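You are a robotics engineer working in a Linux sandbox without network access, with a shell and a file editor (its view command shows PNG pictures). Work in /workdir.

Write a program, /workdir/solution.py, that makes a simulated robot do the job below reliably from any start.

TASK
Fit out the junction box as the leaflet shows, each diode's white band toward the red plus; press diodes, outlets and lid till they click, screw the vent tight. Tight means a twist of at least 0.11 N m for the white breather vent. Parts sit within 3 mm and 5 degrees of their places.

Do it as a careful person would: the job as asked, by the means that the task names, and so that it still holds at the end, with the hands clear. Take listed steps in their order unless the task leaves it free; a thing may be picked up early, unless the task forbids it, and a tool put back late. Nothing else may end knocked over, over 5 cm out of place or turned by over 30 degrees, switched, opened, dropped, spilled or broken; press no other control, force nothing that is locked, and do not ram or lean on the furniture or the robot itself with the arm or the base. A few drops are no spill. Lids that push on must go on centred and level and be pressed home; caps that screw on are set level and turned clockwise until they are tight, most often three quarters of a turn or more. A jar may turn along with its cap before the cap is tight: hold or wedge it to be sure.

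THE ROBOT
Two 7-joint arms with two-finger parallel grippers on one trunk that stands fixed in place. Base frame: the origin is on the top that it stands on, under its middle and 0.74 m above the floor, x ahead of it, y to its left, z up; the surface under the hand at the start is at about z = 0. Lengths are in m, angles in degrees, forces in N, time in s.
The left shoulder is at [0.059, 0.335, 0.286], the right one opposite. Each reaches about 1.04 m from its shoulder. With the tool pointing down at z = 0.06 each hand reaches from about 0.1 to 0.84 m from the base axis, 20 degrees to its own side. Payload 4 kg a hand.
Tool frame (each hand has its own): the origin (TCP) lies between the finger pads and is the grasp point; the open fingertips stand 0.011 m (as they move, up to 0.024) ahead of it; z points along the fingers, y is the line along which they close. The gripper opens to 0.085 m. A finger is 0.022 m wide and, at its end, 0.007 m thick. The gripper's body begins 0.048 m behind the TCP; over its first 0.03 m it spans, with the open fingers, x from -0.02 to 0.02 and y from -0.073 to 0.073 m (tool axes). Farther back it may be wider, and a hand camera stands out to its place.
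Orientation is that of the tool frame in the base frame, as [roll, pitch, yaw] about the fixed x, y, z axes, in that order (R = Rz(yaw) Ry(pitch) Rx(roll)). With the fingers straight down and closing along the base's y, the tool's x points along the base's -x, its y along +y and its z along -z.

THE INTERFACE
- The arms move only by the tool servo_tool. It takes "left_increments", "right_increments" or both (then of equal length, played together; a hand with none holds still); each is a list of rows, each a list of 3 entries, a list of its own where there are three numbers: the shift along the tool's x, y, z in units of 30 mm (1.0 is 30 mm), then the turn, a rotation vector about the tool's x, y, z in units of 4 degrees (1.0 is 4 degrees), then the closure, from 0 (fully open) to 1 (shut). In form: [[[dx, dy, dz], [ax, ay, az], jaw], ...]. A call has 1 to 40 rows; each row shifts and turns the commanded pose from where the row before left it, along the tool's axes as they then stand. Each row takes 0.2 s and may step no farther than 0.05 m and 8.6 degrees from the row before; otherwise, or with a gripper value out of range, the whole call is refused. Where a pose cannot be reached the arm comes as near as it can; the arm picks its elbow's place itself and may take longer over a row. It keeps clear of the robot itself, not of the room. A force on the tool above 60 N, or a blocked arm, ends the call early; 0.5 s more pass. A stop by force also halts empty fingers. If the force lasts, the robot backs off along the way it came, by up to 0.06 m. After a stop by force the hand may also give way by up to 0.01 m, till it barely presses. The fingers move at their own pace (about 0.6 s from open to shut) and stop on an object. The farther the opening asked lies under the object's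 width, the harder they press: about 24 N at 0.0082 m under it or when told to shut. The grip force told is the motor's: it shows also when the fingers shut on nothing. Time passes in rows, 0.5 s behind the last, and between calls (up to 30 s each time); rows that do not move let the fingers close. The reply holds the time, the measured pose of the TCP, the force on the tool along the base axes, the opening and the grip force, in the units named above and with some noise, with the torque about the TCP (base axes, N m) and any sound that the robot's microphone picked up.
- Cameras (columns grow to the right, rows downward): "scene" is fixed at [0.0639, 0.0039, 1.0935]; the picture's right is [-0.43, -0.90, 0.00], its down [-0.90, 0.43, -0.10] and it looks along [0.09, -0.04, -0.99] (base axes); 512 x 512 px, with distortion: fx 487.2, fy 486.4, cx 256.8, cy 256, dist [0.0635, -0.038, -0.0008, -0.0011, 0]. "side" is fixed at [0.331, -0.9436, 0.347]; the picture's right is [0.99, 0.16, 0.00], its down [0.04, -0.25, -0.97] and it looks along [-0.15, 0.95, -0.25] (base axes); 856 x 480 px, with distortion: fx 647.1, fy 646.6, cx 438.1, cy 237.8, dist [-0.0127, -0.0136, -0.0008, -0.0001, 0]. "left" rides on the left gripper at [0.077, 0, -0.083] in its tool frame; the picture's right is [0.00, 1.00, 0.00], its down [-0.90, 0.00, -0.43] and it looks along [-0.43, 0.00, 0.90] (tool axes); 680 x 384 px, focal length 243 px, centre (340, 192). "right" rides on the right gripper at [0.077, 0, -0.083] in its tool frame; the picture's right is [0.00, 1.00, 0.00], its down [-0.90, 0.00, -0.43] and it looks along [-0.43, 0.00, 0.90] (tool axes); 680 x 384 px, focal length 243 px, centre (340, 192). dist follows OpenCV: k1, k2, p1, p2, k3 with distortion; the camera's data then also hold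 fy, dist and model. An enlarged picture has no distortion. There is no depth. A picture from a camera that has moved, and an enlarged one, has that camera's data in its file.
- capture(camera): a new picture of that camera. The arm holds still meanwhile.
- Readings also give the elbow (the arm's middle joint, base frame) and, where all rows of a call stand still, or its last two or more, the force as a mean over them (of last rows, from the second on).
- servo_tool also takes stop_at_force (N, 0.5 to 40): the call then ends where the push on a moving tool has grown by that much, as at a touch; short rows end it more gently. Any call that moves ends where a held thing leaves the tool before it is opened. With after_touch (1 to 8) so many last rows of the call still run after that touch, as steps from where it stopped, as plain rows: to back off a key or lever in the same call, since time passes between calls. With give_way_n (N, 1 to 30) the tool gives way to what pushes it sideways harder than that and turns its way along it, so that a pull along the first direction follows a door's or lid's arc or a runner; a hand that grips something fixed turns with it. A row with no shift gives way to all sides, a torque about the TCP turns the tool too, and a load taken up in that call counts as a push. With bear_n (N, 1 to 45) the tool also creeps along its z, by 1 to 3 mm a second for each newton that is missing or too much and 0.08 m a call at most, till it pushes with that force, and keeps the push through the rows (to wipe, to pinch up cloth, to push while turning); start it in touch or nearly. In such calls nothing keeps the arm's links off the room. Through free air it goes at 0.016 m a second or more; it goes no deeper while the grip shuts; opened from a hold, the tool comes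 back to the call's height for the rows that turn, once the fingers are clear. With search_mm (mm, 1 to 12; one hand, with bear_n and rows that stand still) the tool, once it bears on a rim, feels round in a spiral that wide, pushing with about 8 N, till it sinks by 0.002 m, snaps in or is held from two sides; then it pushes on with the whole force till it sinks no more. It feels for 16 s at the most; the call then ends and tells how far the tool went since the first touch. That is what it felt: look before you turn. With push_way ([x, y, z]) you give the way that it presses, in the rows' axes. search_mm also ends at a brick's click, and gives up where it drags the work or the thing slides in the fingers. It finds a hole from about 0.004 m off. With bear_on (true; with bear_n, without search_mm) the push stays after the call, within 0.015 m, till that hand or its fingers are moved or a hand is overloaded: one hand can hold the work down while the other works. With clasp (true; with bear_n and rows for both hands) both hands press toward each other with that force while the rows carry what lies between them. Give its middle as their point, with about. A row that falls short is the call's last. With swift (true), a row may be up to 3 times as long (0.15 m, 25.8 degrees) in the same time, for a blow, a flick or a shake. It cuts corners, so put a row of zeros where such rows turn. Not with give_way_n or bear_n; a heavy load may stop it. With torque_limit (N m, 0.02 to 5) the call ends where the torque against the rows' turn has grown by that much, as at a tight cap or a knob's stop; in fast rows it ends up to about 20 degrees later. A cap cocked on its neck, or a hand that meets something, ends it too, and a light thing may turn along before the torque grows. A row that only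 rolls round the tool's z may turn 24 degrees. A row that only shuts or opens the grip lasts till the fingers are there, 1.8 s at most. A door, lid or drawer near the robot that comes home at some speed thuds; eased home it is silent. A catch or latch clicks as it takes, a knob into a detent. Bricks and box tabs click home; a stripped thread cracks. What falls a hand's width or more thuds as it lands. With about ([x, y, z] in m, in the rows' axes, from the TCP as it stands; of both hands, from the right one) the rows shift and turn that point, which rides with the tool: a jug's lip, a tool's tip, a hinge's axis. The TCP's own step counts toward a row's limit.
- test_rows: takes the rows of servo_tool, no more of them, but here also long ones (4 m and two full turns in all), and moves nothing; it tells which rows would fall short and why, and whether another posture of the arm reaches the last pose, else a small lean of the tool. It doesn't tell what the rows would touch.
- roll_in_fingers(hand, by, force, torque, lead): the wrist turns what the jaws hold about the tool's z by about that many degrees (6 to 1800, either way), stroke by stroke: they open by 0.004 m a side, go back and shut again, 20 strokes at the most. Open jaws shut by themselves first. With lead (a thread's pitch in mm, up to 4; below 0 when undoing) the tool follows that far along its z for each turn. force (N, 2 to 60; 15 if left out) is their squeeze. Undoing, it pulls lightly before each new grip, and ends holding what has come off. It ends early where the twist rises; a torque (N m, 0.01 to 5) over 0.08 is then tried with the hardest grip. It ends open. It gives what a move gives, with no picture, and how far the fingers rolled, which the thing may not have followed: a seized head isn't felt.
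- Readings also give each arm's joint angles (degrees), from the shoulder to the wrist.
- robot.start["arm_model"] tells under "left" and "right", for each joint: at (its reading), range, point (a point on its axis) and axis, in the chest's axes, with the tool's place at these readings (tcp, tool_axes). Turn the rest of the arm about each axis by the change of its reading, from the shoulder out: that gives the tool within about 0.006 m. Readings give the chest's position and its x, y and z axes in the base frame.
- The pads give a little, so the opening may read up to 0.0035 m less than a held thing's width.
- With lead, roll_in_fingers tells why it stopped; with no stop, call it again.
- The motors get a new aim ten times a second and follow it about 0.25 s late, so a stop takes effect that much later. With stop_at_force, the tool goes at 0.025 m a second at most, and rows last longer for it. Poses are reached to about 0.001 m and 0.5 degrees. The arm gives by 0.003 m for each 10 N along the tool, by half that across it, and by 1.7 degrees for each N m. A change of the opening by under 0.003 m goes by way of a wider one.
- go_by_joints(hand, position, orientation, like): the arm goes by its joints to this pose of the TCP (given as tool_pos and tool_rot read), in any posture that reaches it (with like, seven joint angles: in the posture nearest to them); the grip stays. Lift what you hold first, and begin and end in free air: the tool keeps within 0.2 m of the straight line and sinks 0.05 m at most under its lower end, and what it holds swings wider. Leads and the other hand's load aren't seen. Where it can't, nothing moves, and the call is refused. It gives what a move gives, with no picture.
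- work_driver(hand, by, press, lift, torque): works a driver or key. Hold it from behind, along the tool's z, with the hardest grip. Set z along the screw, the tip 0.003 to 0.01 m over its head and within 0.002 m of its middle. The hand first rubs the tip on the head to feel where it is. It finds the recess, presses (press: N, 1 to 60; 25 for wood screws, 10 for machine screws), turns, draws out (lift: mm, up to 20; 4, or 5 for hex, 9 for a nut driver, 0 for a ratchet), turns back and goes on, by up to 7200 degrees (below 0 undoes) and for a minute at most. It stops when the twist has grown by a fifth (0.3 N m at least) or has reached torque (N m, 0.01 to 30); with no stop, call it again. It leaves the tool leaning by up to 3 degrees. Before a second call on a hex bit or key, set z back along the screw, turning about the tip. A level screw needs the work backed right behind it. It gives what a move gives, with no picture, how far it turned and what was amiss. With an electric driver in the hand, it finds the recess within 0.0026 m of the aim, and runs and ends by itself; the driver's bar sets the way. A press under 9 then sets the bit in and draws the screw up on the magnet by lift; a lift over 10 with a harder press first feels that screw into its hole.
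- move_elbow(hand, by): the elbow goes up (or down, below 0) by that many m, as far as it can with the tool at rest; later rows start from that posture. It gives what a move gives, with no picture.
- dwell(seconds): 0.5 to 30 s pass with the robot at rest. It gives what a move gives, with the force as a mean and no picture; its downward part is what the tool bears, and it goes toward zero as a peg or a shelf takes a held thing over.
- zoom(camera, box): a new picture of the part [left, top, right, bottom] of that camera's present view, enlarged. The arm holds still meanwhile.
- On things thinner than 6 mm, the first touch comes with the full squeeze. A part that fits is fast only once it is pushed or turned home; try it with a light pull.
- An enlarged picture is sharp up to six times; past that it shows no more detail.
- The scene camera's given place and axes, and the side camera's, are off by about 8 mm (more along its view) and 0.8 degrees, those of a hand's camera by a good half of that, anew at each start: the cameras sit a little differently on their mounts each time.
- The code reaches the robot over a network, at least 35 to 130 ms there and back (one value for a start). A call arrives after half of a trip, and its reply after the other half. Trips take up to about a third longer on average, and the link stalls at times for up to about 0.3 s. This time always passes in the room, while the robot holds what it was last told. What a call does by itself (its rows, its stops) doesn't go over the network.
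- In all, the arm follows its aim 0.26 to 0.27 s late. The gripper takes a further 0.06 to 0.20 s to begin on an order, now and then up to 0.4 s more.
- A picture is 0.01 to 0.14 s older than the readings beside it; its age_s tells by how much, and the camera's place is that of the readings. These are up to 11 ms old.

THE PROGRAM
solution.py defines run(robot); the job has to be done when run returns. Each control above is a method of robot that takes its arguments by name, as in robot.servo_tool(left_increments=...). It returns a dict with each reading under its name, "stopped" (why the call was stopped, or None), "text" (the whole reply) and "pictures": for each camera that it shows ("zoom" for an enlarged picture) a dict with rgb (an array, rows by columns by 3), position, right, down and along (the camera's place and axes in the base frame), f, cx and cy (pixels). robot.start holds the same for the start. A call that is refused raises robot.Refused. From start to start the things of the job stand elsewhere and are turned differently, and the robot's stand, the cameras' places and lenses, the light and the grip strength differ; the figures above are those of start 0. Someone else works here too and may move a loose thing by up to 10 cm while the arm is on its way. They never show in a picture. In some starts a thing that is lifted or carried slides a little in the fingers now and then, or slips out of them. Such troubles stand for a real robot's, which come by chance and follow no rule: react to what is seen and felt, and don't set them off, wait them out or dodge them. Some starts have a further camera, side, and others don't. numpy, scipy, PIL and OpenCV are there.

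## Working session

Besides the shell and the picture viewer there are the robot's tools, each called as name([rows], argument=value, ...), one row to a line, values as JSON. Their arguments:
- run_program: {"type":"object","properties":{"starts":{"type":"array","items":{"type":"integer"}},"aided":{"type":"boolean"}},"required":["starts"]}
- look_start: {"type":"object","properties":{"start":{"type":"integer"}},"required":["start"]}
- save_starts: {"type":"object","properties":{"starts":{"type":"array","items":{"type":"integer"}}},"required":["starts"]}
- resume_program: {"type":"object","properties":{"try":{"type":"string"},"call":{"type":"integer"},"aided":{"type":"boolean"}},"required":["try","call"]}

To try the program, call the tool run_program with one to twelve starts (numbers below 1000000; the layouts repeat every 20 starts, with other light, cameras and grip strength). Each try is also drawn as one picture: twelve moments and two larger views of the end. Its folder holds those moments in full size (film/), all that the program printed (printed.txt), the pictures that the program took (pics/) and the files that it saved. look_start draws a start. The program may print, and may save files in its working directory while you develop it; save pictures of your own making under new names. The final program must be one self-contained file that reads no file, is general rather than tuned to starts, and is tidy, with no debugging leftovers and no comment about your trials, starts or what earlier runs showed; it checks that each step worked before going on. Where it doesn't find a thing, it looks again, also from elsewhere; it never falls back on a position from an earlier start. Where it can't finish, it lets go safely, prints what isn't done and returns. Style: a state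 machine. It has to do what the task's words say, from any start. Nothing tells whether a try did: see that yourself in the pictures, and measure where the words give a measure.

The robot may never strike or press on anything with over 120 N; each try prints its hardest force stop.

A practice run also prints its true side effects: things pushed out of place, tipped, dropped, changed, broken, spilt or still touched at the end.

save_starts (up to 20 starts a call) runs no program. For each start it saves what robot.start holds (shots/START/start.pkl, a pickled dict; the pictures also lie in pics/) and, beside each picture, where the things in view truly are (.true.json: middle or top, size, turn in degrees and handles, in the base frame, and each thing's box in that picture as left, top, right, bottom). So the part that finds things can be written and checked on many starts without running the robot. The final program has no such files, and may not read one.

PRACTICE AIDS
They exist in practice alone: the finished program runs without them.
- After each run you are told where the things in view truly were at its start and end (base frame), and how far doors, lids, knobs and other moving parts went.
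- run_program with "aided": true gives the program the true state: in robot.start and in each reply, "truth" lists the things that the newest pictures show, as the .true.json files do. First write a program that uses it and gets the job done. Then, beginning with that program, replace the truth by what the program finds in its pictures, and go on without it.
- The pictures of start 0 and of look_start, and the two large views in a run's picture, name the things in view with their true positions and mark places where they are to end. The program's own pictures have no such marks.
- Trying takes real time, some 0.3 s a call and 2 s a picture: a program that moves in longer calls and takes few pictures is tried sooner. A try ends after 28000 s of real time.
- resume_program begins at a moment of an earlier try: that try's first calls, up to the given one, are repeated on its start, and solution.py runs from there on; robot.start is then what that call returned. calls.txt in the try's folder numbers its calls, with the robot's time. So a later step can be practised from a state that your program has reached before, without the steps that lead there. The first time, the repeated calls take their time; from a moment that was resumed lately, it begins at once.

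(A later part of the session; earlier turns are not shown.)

View /workdir/view/a.png

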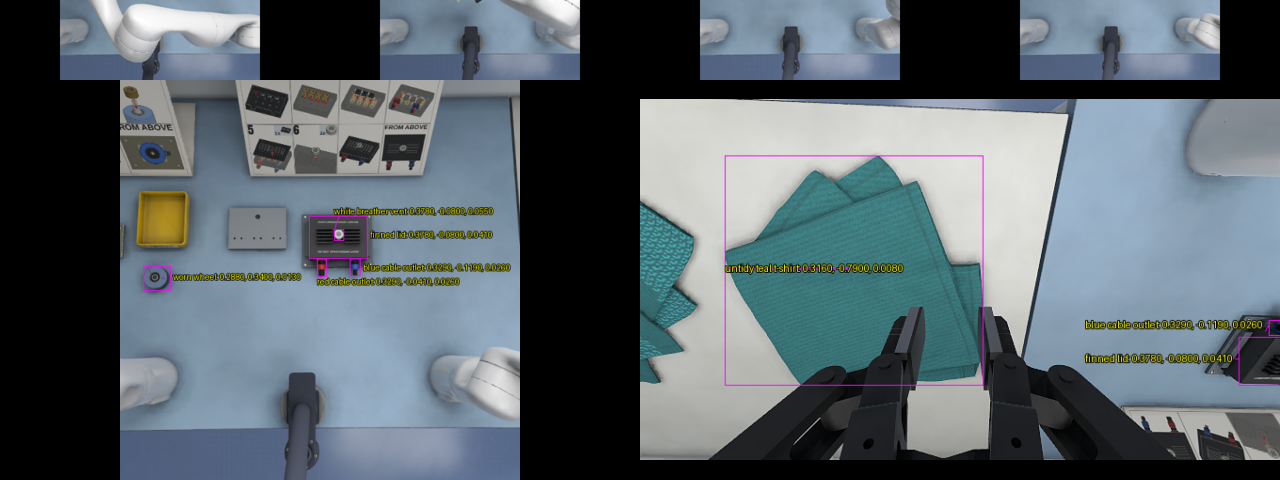

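```bash
cd /workdir; wc -l src/*.py; cat dev/build.sh; cat src/00_head.py src/10_geom.py src/20_parts.py
```

```text
   10 src/00_head.py
  136 src/10_geom.py
  128 src/20_parts.py
  142 src/30_vision.py
  115 src/35_find.py
  212 src/40_arm.py
   72 src/50_bench.py
   62 src/60_grip.py
  378 src/70_job.py
 1255 total
#!/bin/bash
# usage: build.sh [extra dev files...]
cd /workdir
python3 - "$@" <<'P'
import sys,glob
parts=[open(f).read().strip('\n') for f in sorted(glob.glob('src/*.py'))]
core='\n\n\n'.join(parts)+'\n'
open('dev/core.py','w').write(core)
open('solution.py','w').write(core+''.join('\n\n'+open(f).read() for f in sys.argv[1:]))
P
import itertools
from dataclasses import dataclass, field
from enum import Enum, auto
from functools import lru_cache

import cv2
import numpy as np
from scipy import ndimage
from scipy.optimize import least_squares
from scipy.spatial.transform import Rotation
# ---------------------------------------------------------------- frames and solids

X, Y, Z = np.eye(3)


def frame(at=(0, 0, 0), turn=(0, 0, 0)):
    """A rigid pose from a place and a rotation vector."""
    pose = np.eye(4)
    pose[:3, :3] = cv2.Rodrigues(np.radians(np.asarray(turn, float)))[0]
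    pose[:3, 3] = at
    return pose


def inverse(pose):
    return np.linalg.inv(pose)


def apply(pose, points):
    return np.asarray(points, float) @ pose[:3, :3].T + pose[:3, 3]


def turn_of(pose):
    return Rotation.from_matrix(pose[:3, :3]).as_rotvec(degrees=True)


def heading_of(pose):
    return np.degrees(np.arctan2(pose[1, 0], pose[0, 0]))


def levelled(pose):
    return frame(pose[:3, 3], heading_of(pose) * Z)


def unit(vectors):
    return vectors / np.maximum(np.linalg.norm(vectors, axis=-1, keepdims=True), 1e-9)


def dot(a, b):
    return np.sum(a * b, axis=-1)


class Prism:
    """A convex anticlockwise outline, drawn out along one axis."""

    def __init__(self, colour, outline, span, axis=2, fillet=0.0):
        self.colour, self.fillet = colour, fillet
        self.flat = span[1] - span[0] < 0.1
        self.round = len(outline) > 8
        axes = np.roll(np.eye(3), axis + 1, axis=1)
        ring = np.asarray(outline, float) @ axes[:2]
        self.axis = axes[2]
        self.rings = [ring + end * self.axis for end in span]
        self.corners = np.vstack(self.rings)
        self.sides = unit(np.cross(np.roll(ring, -1, axis=0) - ring, self.axis))
        self.normals = np.vstack([self.sides, -self.axis, self.axis])
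        self.offsets = np.r_[dot(self.sides, ring), -span[0], span[1]]

    def distance(self, points):
        """How far points are outside at least; below zero inside."""
        return (points @ self.normals.T - self.offsets).max(axis=-1)

    def entry(self, origin, rays):
        """At what multiple of each ray it enters the prism; infinite where it misses."""
        slope = rays @ self.normals.T + 1e-12
        crossing = (self.offsets - self.normals @ origin) / slope
        near = np.where(slope < 0, crossing, 0).max(axis=-1)
        far = np.where(slope > 0, crossing, np.inf).min(axis=-1)
        return np.where(near < far, near, np.inf)

    def edges(self):
        """Yields each edge's ends, its two faces' normals and whether it is a true corner."""
        low, high = self.rings
        for i, side in enumerate(self.sides):
            j = (i + 1) % len(low)
            yield high[i], high[j], self.axis, side, True
            if not self.flat:
                yield low[i], low[j], -self.axis, side, True
                yield low[i], high[i], self.sides[i - 1], side, not self.round


def box(colour, x, y, z, fillet=0.0):
    """Each extent is a pair of ends, or a length about zero."""
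    x, y, z = (sorted(e) if np.ndim(e) else (-e / 2, e / 2) for e in (x, y, z))
    return Prism(colour, [(x[0], y[0]), (x[1], y[0]), (x[1], y[1]), (x[0], y[1])], z, 2, fillet)


def rod(colour, centre, diameter, span, axis=2, fillet=0.0):
    angles = np.linspace(0, 2 * np.pi, 24, endpoint=False)
    outline = centre + 0.503 * diameter * np.c_[np.cos(angles), np.sin(angles)]
    return Prism(colour, outline, span, axis, fillet)


class Shape:
    """A union of prisms, with sample points along the edges that a picture can show."""

    def __init__(self, prisms, spacing=1.0):
        self.prisms = prisms
        self.corners = np.vstack([prism.corners for prism in prisms])
        table = np.vstack([self._samples(prism, spacing) for prism in prisms])
        self.points, self.tangents, self.first, self.second = np.hsplit(table[:, :12], 4)
        self.sharp, self.flat, self.fillets = table[:, 12] > 0, table[:, 13] > 0, table[:, 14:]

    def _samples(self, prism, spacing):
        rows = []
        for a, b, first, second, sharp in prism.edges():
            count = max(1, round(np.linalg.norm(b - a) / spacing))
            rest = np.r_[unit(b - a), first, second, sharp, prism.flat, prism.fillet * sharp]
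            rows += [np.r_[a + (b - a) * (i + 0.5) / count, rest] for i in range(count)]
        rows = np.array(rows)
        for other in self.prisms:
            if other is not prism and other.colour == prism.colour:
                for a, b in ((0.1, -0.005), (-0.005, 0.1)):
                    beside = rows[:, :3] + a * rows[:, 6:9] + b * rows[:, 9:12]
                    rows = rows[other.distance(beside) > 0]
        return rows

    def distance(self, points):
        return np.min([prism.distance(points) for prism in self.prisms], axis=0)

    def hides(self, eye, points):
        solid = [prism for prism in self.prisms if not prism.flat]
        return np.any([prism.entry(eye, points - eye) < 1 for prism in solid], axis=0)

    def outline(self, eye):
        """Points, tangents and weights of the edges that can be seen from the eye."""
        sight = unit(eye - self.points)
        first, second = dot(self.first, sight) > 0, dot(self.second, sight) > 0
        rim = first != second
        outward = self.first + self.second
        across = unit(np.cross(self.tangents, sight))
        bulge = np.where(rim[:, None], across * np.sign(dot(across, outward))[:, None], unit(outward))
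        points = self.points + self.fillets * (bulge - outward)
        seen = rim | (first & self.sharp)
        seen[seen] = ~self.hides(eye, (self.points + 0.1 * outward)[seen])
        weights = np.where(rim | self.flat, 1.0, 0.4)
        return points[seen], self.tangents[seen], weights[seen]
# ---------------------------------------------------------------- the parts

BOTH = (1, -1)
FLOOR, RIM = 10.0, 36.0      # the housing's floor and rim over the bench
ROW, PITCH = 6.0, 26.0       # the row of terminals in the housing


def about(middle, length):
    return middle - length / 2, middle + length / 2


def print_on(height):
    return height, height + 0.02


def housing_shape():
    """The housing in its nest: x points away from the notches, y toward the red plus."""
    ink, wall, front = print_on(FLOOR + 0.3), (6, RIM), (-50, -47)
    prisms = [box("red", about(37, 14.4), about(52, 4.4), ink),
              box("red", about(37, 4.4), about(52, 14.4), ink),
              box("blue", about(37, 4.4), about(-52, 14.4), ink),
              box("nest", 132, 168, (0, 5.6), 0.5),
              box("black", 100, 132, (6, FLOOR), 0.5),
              box("black", (47, 50), 132, wall, 0.5),
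              box("black", front, 132, (6, 16), 0.5)]
    prisms += [box("black", front, y, wall, 0.5) for y in ((-66, -45.4), (-32.6, 30.6), (47.4, 66))]
    for y in (PITCH, 0, -PITCH):
        prisms += [box("white", about(37, 1.15), about(y, 20.4), ink),
                   box("white", about(37, 10.4), (y + 3.8, y + 6.15), ink),
                   Prism("white", [(31.65, y - 5.25), (42.35, y - 5.25), (37, y + 4.2)], ink)]
    for side in BOTH:
        prisms += [box("black", 100, (side * 63, side * 66), wall, 0.5),
                   box("nest", (side * 50.6, side * 58.6), 106, (5, 16), 0.5),
                   box("nest", 80, (side * 66.6, side * 74.6), (5, 16), 0.5)]
        prisms += [rod("black", (ROW + side * 13, k * PITCH), 5, (9, 16.5), fillet=1)
                   for k in (-1.5, -0.5, 0.5, 1.5)]
    return Shape(prisms, 1.5)


def block_shape():
    prisms = [box("ivory", 40, 18, (0, 6)), box("brass", 40, 18, (6, 10))]
    for side in BOTH:
        prisms += [rod("hole", (side * 13, 0), 5.5, print_on(10)),
                   rod("hole", (0, side * 5), 3.4, print_on(10))]
    return Shape(prisms)


def diode_shape():
    """The white band is at +y."""
    return Shape([box("black", 14, (-11.5, 6.3), (7, 19), 0.8), box("white", 14, (6.3, 11.5), (7, 19), 0.8)]
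                 + [rod("steel", (0, side * 8), 3, (0, 7), fillet=0.6) for side in BOTH], 0.7)


def outlet_shape(colour, web, tip):
    """The origin is under the groove that takes the wall; the copper strip points along x."""
    axis = (0, 10)
    return Shape([box(colour, (1.8, 4.9), 22, (0, 20), 0.2), box(colour, (-4.9, -1.8), 22, (0, 20), 0.2),
                  box(colour, 9, web, (0, 20)), box("copper", (4.9, 38), 7.8, (4.2, 5.4)),
                  rod("black", axis, 15.3, (-13.4, -4.9), 0, 1), rod(colour, axis, 17.8, (-27.2, -13.4), 0, 1.5),
                  rod("black", axis, tip, (-40, -27.2), 0, 1.5)])


def lid_shape():
    prisms = [box("black", 100, 132, (6, 9.5), 0.8), box("black", 93, 125, (0, 6)),
              rod("black", (0, 0), 23.4, (9, 21.5), fillet=0.3), rod("hole", (0, 0), 11, print_on(21.5))]
    prisms += [box("black", about(8 * k, 3.4), (side * 13.4, side * 50), (9, 22), 0.6)
               for k in range(-2, 3) for side in BOTH]
    return Shape(prisms, 2.0)


def vent_shape():
    return Shape([rod("white", (0, 0), 21.7, (7, 18.8), fillet=0.8), rod("steel", (0, 0), 10, (0, 7), fillet=0.8),
                  rod("grey", (0, 0), 12, print_on(18.8))])


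@dataclass
class Span:
    """A line through a part along which the fingers can close on it."""
    centre: tuple
    axis: np.ndarray
    width: float
    fits_in: bool = False    # whether the fingers have room at the part's seat


@dataclass
class Kind:
    """A sort of thing. Its origin is at its bottom when it is upright."""
    name: str
    shape: Shape
    period: float            # the turn about z after which it is the same again
    ups: list                # which of its axes may point up when it lies on the bench
    spans: list = field(default_factory=list)
    shelf: float = 0.0       # the fingertips stay this far over its bottom
    entry: float = 0.0       # how far over its seat it first touches
    push: float = 0.0        # the force that makes it click; zero if it does not

    def __post_init__(self):
        low, high = self.shape.corners.min(axis=0), self.shape.corners.max(axis=0)
        self.middle, self.top = (low + high) / 2, high[2]
        self.radius = np.linalg.norm(self.shape.corners - self.middle, axis=1).max()

    def resting(self, up):
        """Its pose on the bench, with that axis up and its middle over the origin."""
        pose = frame(turn=Rotation.align_vectors([Z], [up])[0].as_rotvec(degrees=True))
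        return frame((*-apply(pose, self.middle)[:2], -(self.shape.corners @ up).min())) @ pose


def outlet(colour, web, tip):
    nut = (-20.3, 0, 10)
    return Kind(f"{colour} outlet", outlet_shape(colour, web, tip), 360, [Z, Y, -Y, -Z],
                [Span(nut, Y, 17.8, True), Span(nut, Z, 17.8), Span((-1, 0, 6), X, 78)], 3, 20, 25)


HOUSING = Kind("housing", housing_shape(), 360, [Z])
BLOCK = Kind("terminal block", block_shape(), 180, [Z, Y, X, -Z],
             [Span((0, 0, 5), X, 40, True), Span((0, 0, 5), Y, 18), Span((0, 0, 5), Z, 10)], 2, 6.5)
DIODE = Kind("diode", diode_shape(), 360, [Z, X, -X, Y, -Y, -Z],
             [Span((0, 0, 13), X, 14, True), Span((0, 0, 13), Y, 23), Span((0, 0, 9.5), Z, 19)], 9, 7, 25)
RED_OUTLET, BLUE_OUTLET = outlet("red", 16, 13.3), outlet("blue", 12, 10)
LID = Kind("lid", lid_shape(), 180, [Z], [Span((0, 0, 15), X, 23.4, True)], 11.5, 6, 40)
VENT = Kind("vent", vent_shape(), 15, [Z, X, -Z],
            [Span((0, 0, 13), frame(turn=a * Z)[:3, 0], 21.7, True) for a in range(0, 180, 30)], 9, 7)

# The leaflet's steps in their order: each part and its seat in the housing.
STEPS = ([(BLOCK, (ROW, k * PITCH, FLOOR)) for k in (1.5, 0.5, -0.5, -1.5)]
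         + [(DIODE, (ROW, k * PITCH, FLOOR + 3)) for k in (1, 0, -1)]
         + [(RED_OUTLET, (-48.5, 39, 16)), (BLUE_OUTLET, (-48.5, -39, 16)),
            (LID, (0, 0, RIM - 6)), (VENT, (0, 0, 44.5))])
```

```bash
cd /workdir; cat src/30_vision.py src/35_find.py
```

```text
# ---------------------------------------------------------------- pictures

class Picture:
    """An undistorted picture and its camera.

    mount corrects the camera's given pose; screens are shapes, with their poses, that are in the way."""

    def __init__(self, data, mount, screens=()):
        self.rgb = np.asarray(data["rgb"], np.float32)
        self.given = frame(1000 * np.asarray(data["position"]))
        self.given[:3, :3] = Rotation.from_matrix(
            np.column_stack([data["right"], data["down"], data["along"]])).as_matrix()
        self.focal = data["f"]
        self.centre = np.array([data["cx"], data["cy"]]) - 0.5
        self.tones = cv2.GaussianBlur(np.sqrt(self.rgb + 10), (0, 0), 0.8)
        self.mount, self.screens = mount, list(screens)

    @property
    def camera(self):
        return self.given @ self.mount

    @property
    def eye(self):
        return self.camera[:3, 3]

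    def project(self, points):
        local = apply(inverse(self.camera), points)
        return local[..., :2] / np.maximum(local[..., 2:], 1) * self.focal + self.centre

    def ray(self, pixels):
        """Directions in the camera's own axes."""
        flat = (np.asarray(pixels) - self.centre) / self.focal
        return np.concatenate([flat, np.ones_like(flat[..., :1])], axis=-1)

    def contains(self, pixels, border=0):
        size = np.array(self.rgb.shape[1::-1]) - 1
        return np.all((pixels >= border) & (pixels <= size - border), axis=-1)

    def shows(self, points):
        seen = self.contains(self.project(points), 4)
        for shape, pose in self.screens:
            back = inverse(pose)
            seen &= ~shape.hides(apply(back, self.eye), apply(back, points))
        return seen


def sample(image, pixels):
    return cv2.remap(image, pixels.astype(np.float32), None, cv2.INTER_LINEAR,
                     borderMode=cv2.BORDER_REPLICATE)


def match_edges(picture, shape, pose, reach):
    """Pairs the shape's visible edge points with picture edges up to reach away.

    Gives the points, for each the normal of the plane through the eye and the edge that
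    was found (camera axes), and a weight that is zero where there is no edge."""
    points, tangents, weights = shape.outline(apply(inverse(pose), picture.eye))
    world = apply(pose, points)
    keep = picture.shows(world)
    points, tangents, weights, world = points[keep], tangents[keep], weights[keep], world[keep]
    if not len(points):
        return points, points, weights
    pixels = picture.project(world)
    along = unit(picture.project(apply(pose, points + 0.1 * tangents)) - pixels)
    across = along[:, ::-1] * (1, -1)
    span = max(2.0, reach * picture.focal / np.linalg.norm(world - picture.eye, axis=1).mean())
    steps = np.arange(-round(2 * span) - 3, round(2 * span) + 4) / 2
    line = pixels[:, None] + steps[:, None] * across[:, None]
    profile = sum(sample(picture.tones, line + k * along[:, None]) for k in (-1.5, 0, 1.5)) / 3
    slope = np.linalg.norm(profile[:, 4:] - profile[:, :-4], axis=-1)
    before, middle, after, steps = slope[:, :-2], slope[:, 1:-1], slope[:, 2:], steps[3:-3]
    merit = np.sqrt(middle) * (middle >= before) * (middle > after) * np.exp(-(steps / span) ** 2)
    best = np.arange(len(points)), merit.argmax(axis=1)
    before, middle, after = before[best], middle[best], after[best]
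    fine = np.clip((after - before) / np.maximum(2 * middle - before - after, 1e-6) / 4, -0.5, 0.5)
    found = pixels + (steps[best[1]] + fine)[:, None] * across
    planes = unit(np.cross(picture.ray(found), picture.ray(found + along)))
    return points, planes, weights * np.clip((middle - 0.25) / 0.8, 0, 1) * (merit[best] > 0)


def misfit(camera, pose, match):
    """How far each matched edge point lies beside its line of sight."""
    return dot(apply(inverse(camera) @ pose, match[0]), match[1])


def strain(camera, pose, match, tolerance):
    """Misfits for least squares; those well beyond the tolerance count for little."""
    off = misfit(camera, pose, match)
    return off / 0.1 * np.sqrt(12 * match[2] / (len(off) + 20) / (1 + (off / tolerance) ** 2))


def agreement(picture, shape, pose):
    """The share of the shape's visible edges that the picture confirms."""
    points, _, weights = shape.outline(apply(inverse(pose), picture.eye))
    match = match_edges(picture, shape, pose, 1.0)
    pixel = np.linalg.norm(pose[:3, 3] - picture.eye) / picture.focal
    close = np.abs(misfit(picture.camera, pose, match)) < 0.35 + 0.5 * pixel
    return match[2][close].sum() / (weights[picture.shows(apply(pose, points))].sum() + 5)


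def fit(pictures, shape, pose, slack, reach=3.0, axes=None):
    """The pose that lays the shape's edges on those in the pictures.

    slack is how far it may be off: three shifts and three turns, in the axes given or level ones."""
    axes = frame(pose[:3, 3]) if axes is None else axes
    local = inverse(axes) @ pose

    def moved(step):
        return axes @ frame(*np.split(step * slack, 2)) @ local

    def residuals(step, matches, tolerance):
        return np.concatenate([step] + [strain(p.camera, moved(step), m, tolerance) for p, m in zip(pictures, matches)])

    step = np.zeros(6)
    for span in np.geomspace(reach, 0.6, 5):
        matches = [match_edges(picture, shape, moved(step), span) for picture in pictures]
        step = least_squares(residuals, step, args=(matches, span / 2), max_nfev=8).x
    return moved(step)


def fit_mount(pictures, shape, poses):
    """Corrects the pictures' common mount till they all see a level shape in one place; gives its pose.

    poses are where each picture by itself has the shape."""
    middle = np.mean([pose[:3, 3] for pose in poses], axis=0) * (1, 1, 0)
    first = frame(middle, (0, 0, heading_of(poses[0])))

    def unpack(step):
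        return frame(step[:3], step[3:6]), first @ frame((*step[6:8], 0), (0, 0, step[8]))

    def residuals(step, matches, tolerance):
        mount, pose = unpack(step)
        return np.concatenate([step[:3] / 5, step[3:6] / 0.5]
                              + [strain(p.given @ mount, pose, m, tolerance) for p, m in zip(pictures, matches)])

    step = np.zeros(9)
    for tolerance in (30, 0.5, 0.3, 0.25):
        matches = [match_edges(picture, shape, pose, 0.8) for picture, pose in zip(pictures, poses)]
        step = least_squares(residuals, step, args=(matches, tolerance), max_nfev=15).x
        pictures[0].mount[:], pose = unpack(step)
        poses = [pose] * len(pictures)
    return pose
# ---------------------------------------------------------------- finding things

# Ranges of lightness, warmth and greenness, as logarithms relative to the bench's own colour.
COLOURS = {"bench": ((-0.8, 0.4), (-0.05, 0.06), (-0.025, 0.025)),
           "black": ((-3.0, -0.65), (0.08, 0.35), (-0.06, 0.04)),
           "hole": ((-3.0, -0.8), (0.0, 2.0), (-0.1, 0.5)),
           "nest": ((-0.9, -0.2), (0.1, 0.22), (-0.03, 0.03)),
           "grey": ((-0.4, 0.08), (0.14, 0.28), (-0.03, 0.03)),
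           "white": ((-0.1, 1.0), (0.19, 0.42), (-0.03, 0.03)),
           "ivory": ((-0.9, 1.0), (0.18, 0.45), (-0.03, 0.05)),
           "brass": ((-0.8, 0.8), (0.33, 1.3), (0.08, 0.28)),
           "copper": ((-0.8, 0.5), (0.8, 1.35), (-0.08, 0.06)),
           "red": ((-2.0, 0.1), (0.8, 1.9), (-0.8, -0.25)),
           "blue": ((-1.8, 0.0), (-1.3, -0.3), (-0.18, 0.0))}
COLOUR_MARGIN = np.array([0.25, 0.06, 0.04])
ON_BENCH = np.array([3, 3, 0.2, 1, 1, 6])


def shades(rgb):
    red, green, blue = np.moveaxis(np.log(rgb + 8), -1, 0)
    return np.stack([(red + green + blue) / 3, red - blue, green - (red + blue) / 2], axis=-1)


def square(centre, half, cell):
    """A level grid of points, half cells to each side of the centre."""
    steps = cell * np.arange(-half, half + 1)
    return centre + np.stack(np.meshgrid(steps, steps, 0), axis=-1)[:, :, 0]


def bench_shade(picture, centre):
    """The bluest of the light colours that are common around the centre."""
    pixels = picture.project(square(centre, 40, 4))
    tints = shades(sample(picture.rgb, pixels))[picture.contains(pixels)]
    if not len(tints):
        return np.zeros(3)
    light = tints[tints[:, 0] > np.percentile(tints[:, 0], 90) - 0.6]
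    return np.median(light[light[:, 1] < np.percentile(light[:, 1], 15) + 0.06], axis=0)


class Patch:
    """A square of a picture, laid flat at the height of its centre, as maps of how well each colour fits."""

    def __init__(self, picture, centre, radius, cell):
        self.picture, self.centre, self.cell = picture, np.asarray(centre, float), cell
        self.half = round(radius / cell)
        self.points = square(self.centre, self.half, cell)
        pixels = picture.project(self.points)
        self.seen = picture.contains(pixels)
        blur = 0.3 * cell * picture.focal / np.linalg.norm(self.centre - picture.eye)
        tints = shades(sample(cv2.GaussianBlur(picture.rgb, (0, 0), blur), pixels)) - bench_shade(picture, self.centre)
        self.maps = {}
        for colour, ranges in COLOURS.items():
            excess = (tints - np.clip(tints, *np.transpose(ranges))) / COLOUR_MARGIN
            self.maps[colour] = (np.exp(-np.minimum(dot(excess, excess), 20)) * self.seen).astype(np.float32)

    def paint(self, shape, pose, half):
        """Masks of the colours that the shape shows, half cells to each side of the centre."""
        eye, canvas = self.picture.eye, np.full((2 * half + 1,) * 2, -1, np.int32)
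        corners = [apply(pose, prism.corners) for prism in shape.prisms]
        order = sorted(range(len(corners)), key=lambda i: (round(corners[i][:, 2].max(), 2),
                                                           -np.linalg.norm(corners[i].mean(axis=0) - eye)))
        for i in order:
            flat = eye + (corners[i] - eye) * (self.centre[2] - eye[2]) / (corners[i][:, 2:] - eye[2])
            cells = np.round(8 * ((flat - self.centre)[:, :2] / self.cell + half)).astype(np.int32)
            cv2.fillConvexPoly(canvas, cv2.convexHull(cells), i, shift=3)
        names = np.array([prism.colour for prism in shape.prisms] + ["bench"])
        return {str(colour): (names == colour)[canvas] for colour in np.unique(names)}

    def likeness(self, shape, pose, half):
        """For each cell, how well the shape and the bench around it fit when shifted there from the centre."""
        shares, says = {}, []
        for colour, mask in self.paint(shape, pose, half).items():
            depth = cv2.distanceTransform(mask.astype(np.uint8), cv2.DIST_L2, 3)
            kernel = np.clip(depth - 0.8, 0, 1) * (colour != "bench" or depth < 5)
            if colour in COLOURS and kernel.any():
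                shares[colour] = np.abs(cv2.filter2D(self.maps[colour], -1, kernel / kernel.sum()))
                says.append(min(1.0, kernel.sum() * self.cell ** 2 / 40))
        mean = np.average(np.sqrt(list(shares.values())), axis=0, weights=says) ** 2
        return mean * np.minimum(1, 0.4 + shares["bench"])


def ranked(sightings):
    return sorted(sightings, key=lambda sighting: -sighting[0])


def spot(patch, kind, up, radius):
    """Where, by its colours, the thing may lie within radius of the centre: (likeness, pose), the best first."""
    period, size = kind.period if up[2] else 360, kind.radius / patch.cell
    poses = [frame(patch.centre * (1, 1, 0), heading * Z) @ kind.resting(up)
             for heading in np.linspace(0, period, int(period * size / 160) + 1, endpoint=False)]
    likeness = np.array([patch.likeness(kind.shape, pose, round(1.2 * size) + 6) for pose in poses])
    best, which, shifts = likeness.max(axis=0), likeness.argmax(axis=0), patch.points - patch.centre
    peaks = (best == ndimage.maximum_filter(best, round(2 * size))) & (best > 0.45)
    peaks &= np.abs(shifts).max(axis=-1) <= radius
    return ranked((best[i], frame(shifts[i]) @ poses[which[i]]) for i in zip(*np.nonzero(peaks)))


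def locate(pictures, kind, ups, centre, radius):
    """Spots the thing in the first picture and fits its edges in all: (merit, pose), the best first."""
    cell = min(3.0, max(kind.radius / 18, radius / 110))
    patch = Patch(pictures[0], (centre[0], centre[1], 12), radius + kind.radius + 10, cell)
    sightings = []
    for up in ups:
        for likeness, pose in spot(patch, kind, up, radius)[:5]:
            pose = fit(pictures, kind.shape, pose, ON_BENCH, 1.5 + 1.5 * cell)
            sightings.append((likeness * np.mean([agreement(p, kind.shape, pose) for p in pictures]), pose))
    return ranked(sightings)


def fit_at_any_depth(picture, shape, pose):
    """Fits a shape whose distance from the camera is only roughly known."""
    sight = unit(pose[:3, 3] - picture.eye)
    fits = [fit([picture], shape, frame(depth * sight) @ pose, np.array([3, 3, 3, 0.3, 0.3, 2]), 3)
            for depth in (-14, -7, 0, 7, 14)]
    return max(fits, key=lambda fitted: agreement(picture, shape, fitted))
```

```bash
cd /workdir; cat src/40_arm.py src/50_bench.py src/60_grip.py
```

```text
# ---------------------------------------------------------------- the arms

UPPER_ARM, FOREARM, WRIST_TO_TCP = 421.0, 314.0, 310.0
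WIDEST = 85.0
CRUISE = 100.0               # TCP height at which an empty hand clears everything on the bench
DOWN = frame(turn=(0, 180, 0))
HAND_BODY = [box("black", 40, 130, (-100, -55)), box("black", (-55, 40), 80, (-300, -82)),
             box("black", (40, 100), 34, (-170, -84))]


class Setback(Exception):
    """A step did not work out."""


def fingertip(opening):
    """How far the fingertips stand ahead of the TCP."""
    return float(np.interp(opening, (0, 14, 22, 42, 64, 75, 85), (23.9, 24.2, 24.0, 22.1, 18.0, 14.8, 10.8)))


def fingers(opening):
    tip, half = fingertip(opening), opening / 2
    links = ((22, 7, (tip - 38, tip)), (16, 13, (tip - 38, tip - 6.5)), (30, 16, (-60, tip - 37)),
             (30, 34, (-60, tip - 43)))
    return [box("black", width, (side * half, side * (half + thickness)), span)
            for width, thickness, span in links for side in BOTH]


def hand_pose(at, heading, lean=0.0):
    """Fingers down; at heading zero they close along y and the camera is on the robot's side."""
    return frame(at, (0, 0, heading)) @ DOWN @ frame(turn=(0, lean, 0))


def raised(pose, by):
    return frame((0, 0, by)) @ pose


def between(start, end, stride, swing):
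    """Evenly spaced poses after start up to end."""
    shift, turn = end[:3, 3] - start[:3, 3], turn_of(inverse(start) @ end)
    count = int(max(np.linalg.norm(shift) / stride, np.linalg.norm(turn) / swing)) + 1
    return [frame(shift * k / count) @ start @ frame(turn=turn * k / count) for k in range(1, count + 1)]


def pushed_out(pose, point, centre, radius):
    """The pose shifted level so that the point is at least radius from the centre."""
    away = point[:2] - centre[:2]
    return frame((*(unit(away) * max(0.0, radius - np.linalg.norm(away))), 0)) @ pose


class Arm:
    """One arm with its gripper and its camera."""

    def __init__(self, robot, name):
        self.robot, self.name, self.reading = robot, name, robot.start
        self.sign = 1 if name == "right" else -1
        joints = 1000 * (np.array(robot.start["arm_model"][name]["point"]) + robot.start["chest position"])
        self.shoulder = np.r_[joints[0, :2], joints[1, 2]]
        self.closure, self.heard = 0.0, ""
        self.mount = np.eye(4)
        self.lens = Picture(robot.start["pictures"][name], self.mount)
        self.lens.given = inverse(self.pose) @ self.lens.given

    def read(self, what):
        return np.array(self.reading[f"{self.name}_{what}"], float)

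    @property
    def pose(self):
        turn = Rotation.from_euler("xyz", self.read("tool_rot"), degrees=True)
        return frame(1000 * self.read("tool_pos"), turn.as_rotvec(degrees=True))

    @property
    def opening(self):
        return 1000 * float(self.read("gripper_width"))

    @property
    def spin(self):
        return self.sign * self.read("joint angles")[6]

    def bearing(self, point):
        return np.degrees(np.arctan2(point[1] - self.shoulder[1], point[0] - self.shoulder[0]))

    def posture(self, pose):
        """Joint angles with the elbow up, or None where the pose is out of easy reach."""
        wrist = apply(pose, (0, 0, -WRIST_TO_TCP))
        line = wrist - self.shoulder
        span = np.linalg.norm(line)
        if not 262 < span < 705:
            return None
        at_wrist = np.degrees(np.arccos((FOREARM ** 2 + span ** 2 - UPPER_ARM ** 2) / (2 * FOREARM * span)))
        at_shoulder = np.degrees(np.arccos((UPPER_ARM ** 2 + span ** 2 - FOREARM ** 2) / (2 * UPPER_ARM * span)))
        slope, bearing = np.degrees(np.arccos(line[2] / span)), self.bearing(wrist)
        forearm = frame(turn=(0, 0, bearing)) @ frame(turn=(0, slope + at_wrist, 0))
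        hand = forearm[:3, :3].T @ pose[:3, :3]
        twist, bend, spin = np.degrees([np.arctan2(hand[1, 2], hand[0, 2]), np.arccos(np.clip(hand[2, 2], -1, 1)),
                                        np.arctan2(hand[2, 1], hand[2, 0])])
        if abs(bearing) > 125 or abs(twist) > 85 or not 8 < bend < 108 or abs(spin) > 168:
            return None
        return np.array([self.sign * bearing, slope - at_shoulder, 0, at_wrist + at_shoulder,
                         -self.sign * twist, bend, self.sign * spin])

    def rows(self, poses):
        steps = [inverse(a) @ b for a, b in zip([self.pose] + poses, poses)]
        return [[(step[:3, 3] / 30).tolist(), (turn_of(step) / 4).tolist(), self.closure] for step in steps]

    def rest(self, count):
        return [[[0, 0, 0], [0, 0, 0], self.closure]] * count

    def play(self, rows, **options):
        """Runs rows; tells whether they all ran."""
        for first in range(0, len(rows), 40):
            self.reading = self.robot.servo_tool(**{f"{self.name}_increments": rows[first:first + 40]}, **options)
            self.heard += self.reading["text"].lower()
            if self.reading["stopped"]:
                return False
        return True

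    def can_follow(self, poses):
        sparse = poses[::-(len(poses) // 40 + 1)][::-1]
        return "fall short" not in self.robot.test_rows(**{f"{self.name}_increments": self.rows(sparse)})["text"]

    def glide(self, goal, stride=20.0, **options):
        """A straight move, stride a row."""
        return self.play(self.rows(between(self.pose, goal, stride, 6)) + self.rest(1), **options)

    def feel(self, goal, stride):
        """A slow straight move that ends at a touch; tells whether it got there untouched."""
        return self.glide(goal, stride, stop_at_force=4)

    def bear(self, force, rows, **options):
        """Pushes straight down."""
        self.play(self.rest(rows), bear_n=force, push_way=(-self.pose[2, :3]).tolist(), **options)

    def rise(self, by):
        """Goes straight up, taking back first what the arm gave under a push."""
        self.glide(raised(self.pose, by + 0.45 * max(0.0, self.read("ft_force")[2] - 1)), 10)

    def _heading(self, pose, spin):
        """The pose as a heading, counted on from the last joint's angle, and a tilt."""
        tilt = Rotation.align_vectors([pose[:3, 2]], [(0, 0, -1)])[0].as_rotvec(degrees=True)
        level = frame(turn=-tilt) @ pose
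        heading = np.degrees(np.arctan2(-level[0, 1], level[1, 1]))
        near = self.bearing(apply(pose, (0, 0, -WRIST_TO_TCP))) + 180 + self.sign * spin
        return np.r_[heading + 360 * round((near - heading) / 360), turn_of(inverse(level) @ pose)]

    def _clear_of_trunk(self, pose):
        pose = pushed_out(pose, apply(pose, (0, 0, -WRIST_TO_TCP)), self.shoulder, 262)
        for post in (np.zeros(3), self.shoulder * (1, -1, 1)):
            pose = pushed_out(pose, pose[:3, 3], post, 175)
        return pose

    def route(self, goal, joints, height):
        """Up, over and down, turning the way that the last joint has room for."""
        ends = [raised(pose, max(0.0, height - pose[2, 3])) for pose in (self.pose, goal)]
        first, last = (np.r_[self._clear_of_trunk(pose)[:3, 3], self._heading(pose, spin)]
                       for pose, spin in zip(ends, (self.read("joint angles")[6], joints[6])))
        change = last - first
        count = int(max(np.linalg.norm(change[:3]) / 36, np.linalg.norm(change[3:]) / 8)) + 2
        sweep = [self._clear_of_trunk(hand_pose(state[:3], state[3]) @ frame(turn=state[4:]))
                 for state in np.linspace(first, last, count)]
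        poses = [self.pose]
        for corner in [ends[0], *sweep, ends[1], goal]:
            if not np.allclose(corner, poses[-1], atol=1e-4):
                poses += between(poses[-1], corner, 45, 8.4)
        return poses[1:] or poses

    def travel(self, goal, height=CRUISE):
        joints = self.posture(goal)
        if joints is None:
            raise Setback("a pose is out of reach")
        poses = self.route(goal, joints, height)
        if not self.can_follow(poses):
            self._change_posture(goal)
            poses = self.route(goal, joints, height)
            if not self.can_follow(poses):
                raise Setback("the arm finds no way to a pose")
        if not self.play(self.rows(poses) + self.rest(2)):
            raise Setback(self.reading["stopped"])

    def _change_posture(self, goal):
        """Goes by the joints, high over the bench, to an elbow-up posture near the goal."""
        self.glide(raised(self.pose, max(0.0, 200 - self.pose[2, 3])), 40)
        above = self._clear_of_trunk(raised(goal, max(0.0, 200 - goal[2, 3])))
        joints = self.posture(above)
        self.reading = self.robot.go_by_joints(
            hand=self.name, position=(above[:3, 3] / 1000).tolist(),
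            orientation=Rotation.from_matrix(above[:3, :3]).as_euler("xyz", degrees=True).tolist(),
            like=(self.posture(goal) if joints is None else joints).tolist())

    def park(self):
        """Out to the arm's own side, clear of the other arm and of the scene camera's view."""
        place = np.r_[self.shoulder[:2] + (130, -self.sign * 320), 230]
        if np.linalg.norm(self.pose[:3, 3] - place) > 20:
            spin = np.clip(self.spin, -110, 110)
            self.travel(hand_pose(place, self.bearing(place) + 180 + spin), 180)

    def open_to(self, opening):
        self.closure = float(np.clip(1 - opening / WIDEST, 0, 1))
        self.play(self.rest(2))

    def look(self, point, radius, screens=()):
        """A picture, enlarged so as to show just what lies within radius of the point."""
        self.lens.mount = self.mount
        local = apply(inverse(self.pose), point)
        size = np.array(self.lens.rgb.shape[1::-1])
        depth = max(apply(inverse(self.lens.camera), local)[2], 1)
        half = size * np.clip(self.lens.focal * radius / depth / size[1], 1 / 12, 0.45)
        middle = np.clip(self.lens.project(local), half, size - half)
        window = np.r_[middle - half, middle + half].round().astype(int).tolist()
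        picture = Picture(self.robot.zoom(camera=self.name, box=window)["pictures"]["zoom"], self.mount,
                          [(Shape(fingers(self.opening), 50), self.pose), *screens])
        picture.given = self.pose @ self.lens.given
        return picture
# ---------------------------------------------------------------- the bench and what stands on it

DISTRICTS = [(x, y) for y in (0, -350, 350) for x in (125, 465)]
DISTRICT_RADIUS = 180
MAST = [rod("grey", (0, 0), 110, (0, 50)), rod("grey", (0, 0), 90, (0, 900)), box("grey", (0, 75), 70, (75, 115))]


def overview(robot, mount):
    """The scene camera's whole view, pieced together from enlarged pictures."""
    whole = dict(robot.start["pictures"]["scene"])
    size = np.array(np.shape(whole["rgb"])[1::-1])
    whole.update({key: 3 * whole[key] for key in ("f", "cx", "cy")}, rgb=np.zeros((*3 * size[::-1], 3), np.uint8))
    for corner in itertools.product((0, 0.325, 0.65), repeat=2):
        window = np.r_[size * corner, size * corner + 0.35 * size].round().astype(int).tolist()
        tile = robot.zoom(camera="scene", box=window)["pictures"]["zoom"]
        scale = whole["f"] / tile["f"]
        shift = [whole[key] - 0.5 - scale * (tile[key] - 0.5) for key in ("cx", "cy")]
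        cv2.warpAffine(np.asarray(tile["rgb"], np.uint8), np.c_[scale * np.eye(2), shift], (3 * size).tolist(),
                       whole["rgb"], borderMode=cv2.BORDER_TRANSPARENT)
    return Picture(whole, mount)


def comb(picture, kind, ups):
    """Sightings of the thing all over the bench, one to a place, the best first."""
    distinct = []
    for merit, pose in ranked(s for centre in DISTRICTS for s in locate([picture], kind, ups, centre, DISTRICT_RADIUS)):
        if merit > 0.25 and all(np.linalg.norm(apply(pose - other, kind.middle)) > 20 for other in distinct):
            distinct.append(pose)
    return distinct


class Chart:
    """A quantity over the cells of a patch."""

    def __init__(self, patch, values):
        self.patch, self.values = patch, values

    def at(self, points):
        cells = (points - self.patch.centre) / self.patch.cell + self.patch.half
        return ndimage.map_coordinates(self.values, [cells[..., 1], cells[..., 0]], order=1, mode="nearest")


def gaps(patch, free):
    """A chart of how far it is to the nearest cell that is not free; below zero within those."""
    return Chart(patch, patch.cell * (ndimage.distance_transform_edt(free) - ndimage.distance_transform_edt(~free)))


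class Bench:
    """Where the bench is bare, and where big things such as the leaflets rise from it."""

    def __init__(self, picture, housing):
        patch = Patch(picture, housing[:3, 3], 700, 3)
        bare = patch.maps["bench"] > 0.3
        regions = ndimage.label(ndimage.binary_opening(bare))[0]
        self.gaps = gaps(patch, (regions > 0) & (np.bincount(regions.ravel())[regions] > 800))
        big = ndimage.distance_transform_edt(self.gaps.values > -90) * patch.cell < 92
        self.heights = Chart(patch, -1.5 * self.gaps.values * big * (patch.points[..., 0] > housing[0, 3]))

    def room(self, points):
        """How far points are from the big things."""
        heights = self.heights.at(points)
        return np.where(heights > 1, 0.55 * (points[:, 2] - heights), np.inf)


def clutter_around(pictures, centre, known):
    """Gaps to whatever covers the bench near the centre, other than the known shapes."""
    free = False
    for picture in pictures:
        patch = Patch(picture, (centre[0], centre[1], 4), 70, 0.7)
        covered = np.any([~patch.paint(shape, pose, patch.half)["bench"] for shape, pose in known], axis=0)
        free = free | (patch.maps["bench"] > 0.1) | ndimage.binary_dilation(covered, iterations=3)
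    return gaps(patch, ~ndimage.binary_opening(~free, iterations=3))
# ---------------------------------------------------------------- ways to hold a part

@dataclass
class Grip:
    """A way to hold a part, and what for."""
    pose: np.ndarray         # the tool in the part's frame
    width: float
    opening: float
    cost: float
    next_up: object = None   # the part's axis that points up when it is set down; None if it goes to its seat


def grip_pose(kind, span, ups, lean, flip, rise, slide):
    """The tool astride the span, as deep as the fingertips can go whichever of the ups points up."""
    pose = np.eye(4)
    pose[:3, :3] = np.column_stack([np.cross(ups[0], flip * span.axis), flip * span.axis, -ups[0]])
    tip = span.centre + slide * pose[:3, 0]
    pose = pose @ frame(turn=lean * Y)
    tip += 7 * pose[:3, 2]
    for up in ups:
        floor = kind.shelf if len(ups) == 1 and up[2] > 0 else (kind.shape.corners @ up).min() + 1.5
        tip += up * max(0.0, floor + 11 * abs(pose[:3, 0] @ up) - tip @ up)
    pose[:3, 3] = tip + rise * ups[0] - fingertip(span.width) * pose[:3, 2]
    return pose


def uses(kind, span, up):
    """Yields what a span serves for while that axis is up: the next axis up, the hand's lean, its flip, a cost."""
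    for flip in BOTH:
        for lean in (0, 12, -12, 24, -24, 34, -34):
            if up[2] > 0 and span.fits_in and not (lean and kind is VENT):
                yield None, lean, flip, abs(lean)
            yield up, lean, flip, 50 + abs(lean) / 2
        for lean in (-40, 50):
            next_up = np.round(np.cross(flip * span.axis, up) * np.sign(lean), 6)
            if next_up[2] > up[2] + 0.99:
                yield next_up, lean, flip, 0


def grips(kind, up):
    """All ways to take a part that lies with that axis up, the best first."""
    ways = []
    for span in kind.spans:
        if abs(span.axis @ up) > 0.01:
            continue
        for next_up, lean, flip, cost in uses(kind, span, up):
            ups = [up] if next_up is None or next_up is up else [up, next_up]
            for rise, slide, gap in itertools.product((0, 2.5, 5), (0, 5, -5, 10, -10), (6, 3)):
                ways.append(Grip(grip_pose(kind, span, ups, lean, flip, rise, slide), span.width,
                                 min(WIDEST, span.width + 2 * gap),
                                 cost + rise ** 2 + 0.4 * slide ** 2 + 6 - gap, next_up))
    return sorted(ways, key=lambda grip: grip.cost)


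@lru_cache(maxsize=None)
def hand_points(opening):
    return Shape(fingers(opening) + HAND_BODY, 4.0).points


def squeeze(room):
    """What it costs to work with so little room."""
    return 4 * max(0.0, 3.5 - room) ** 2
```

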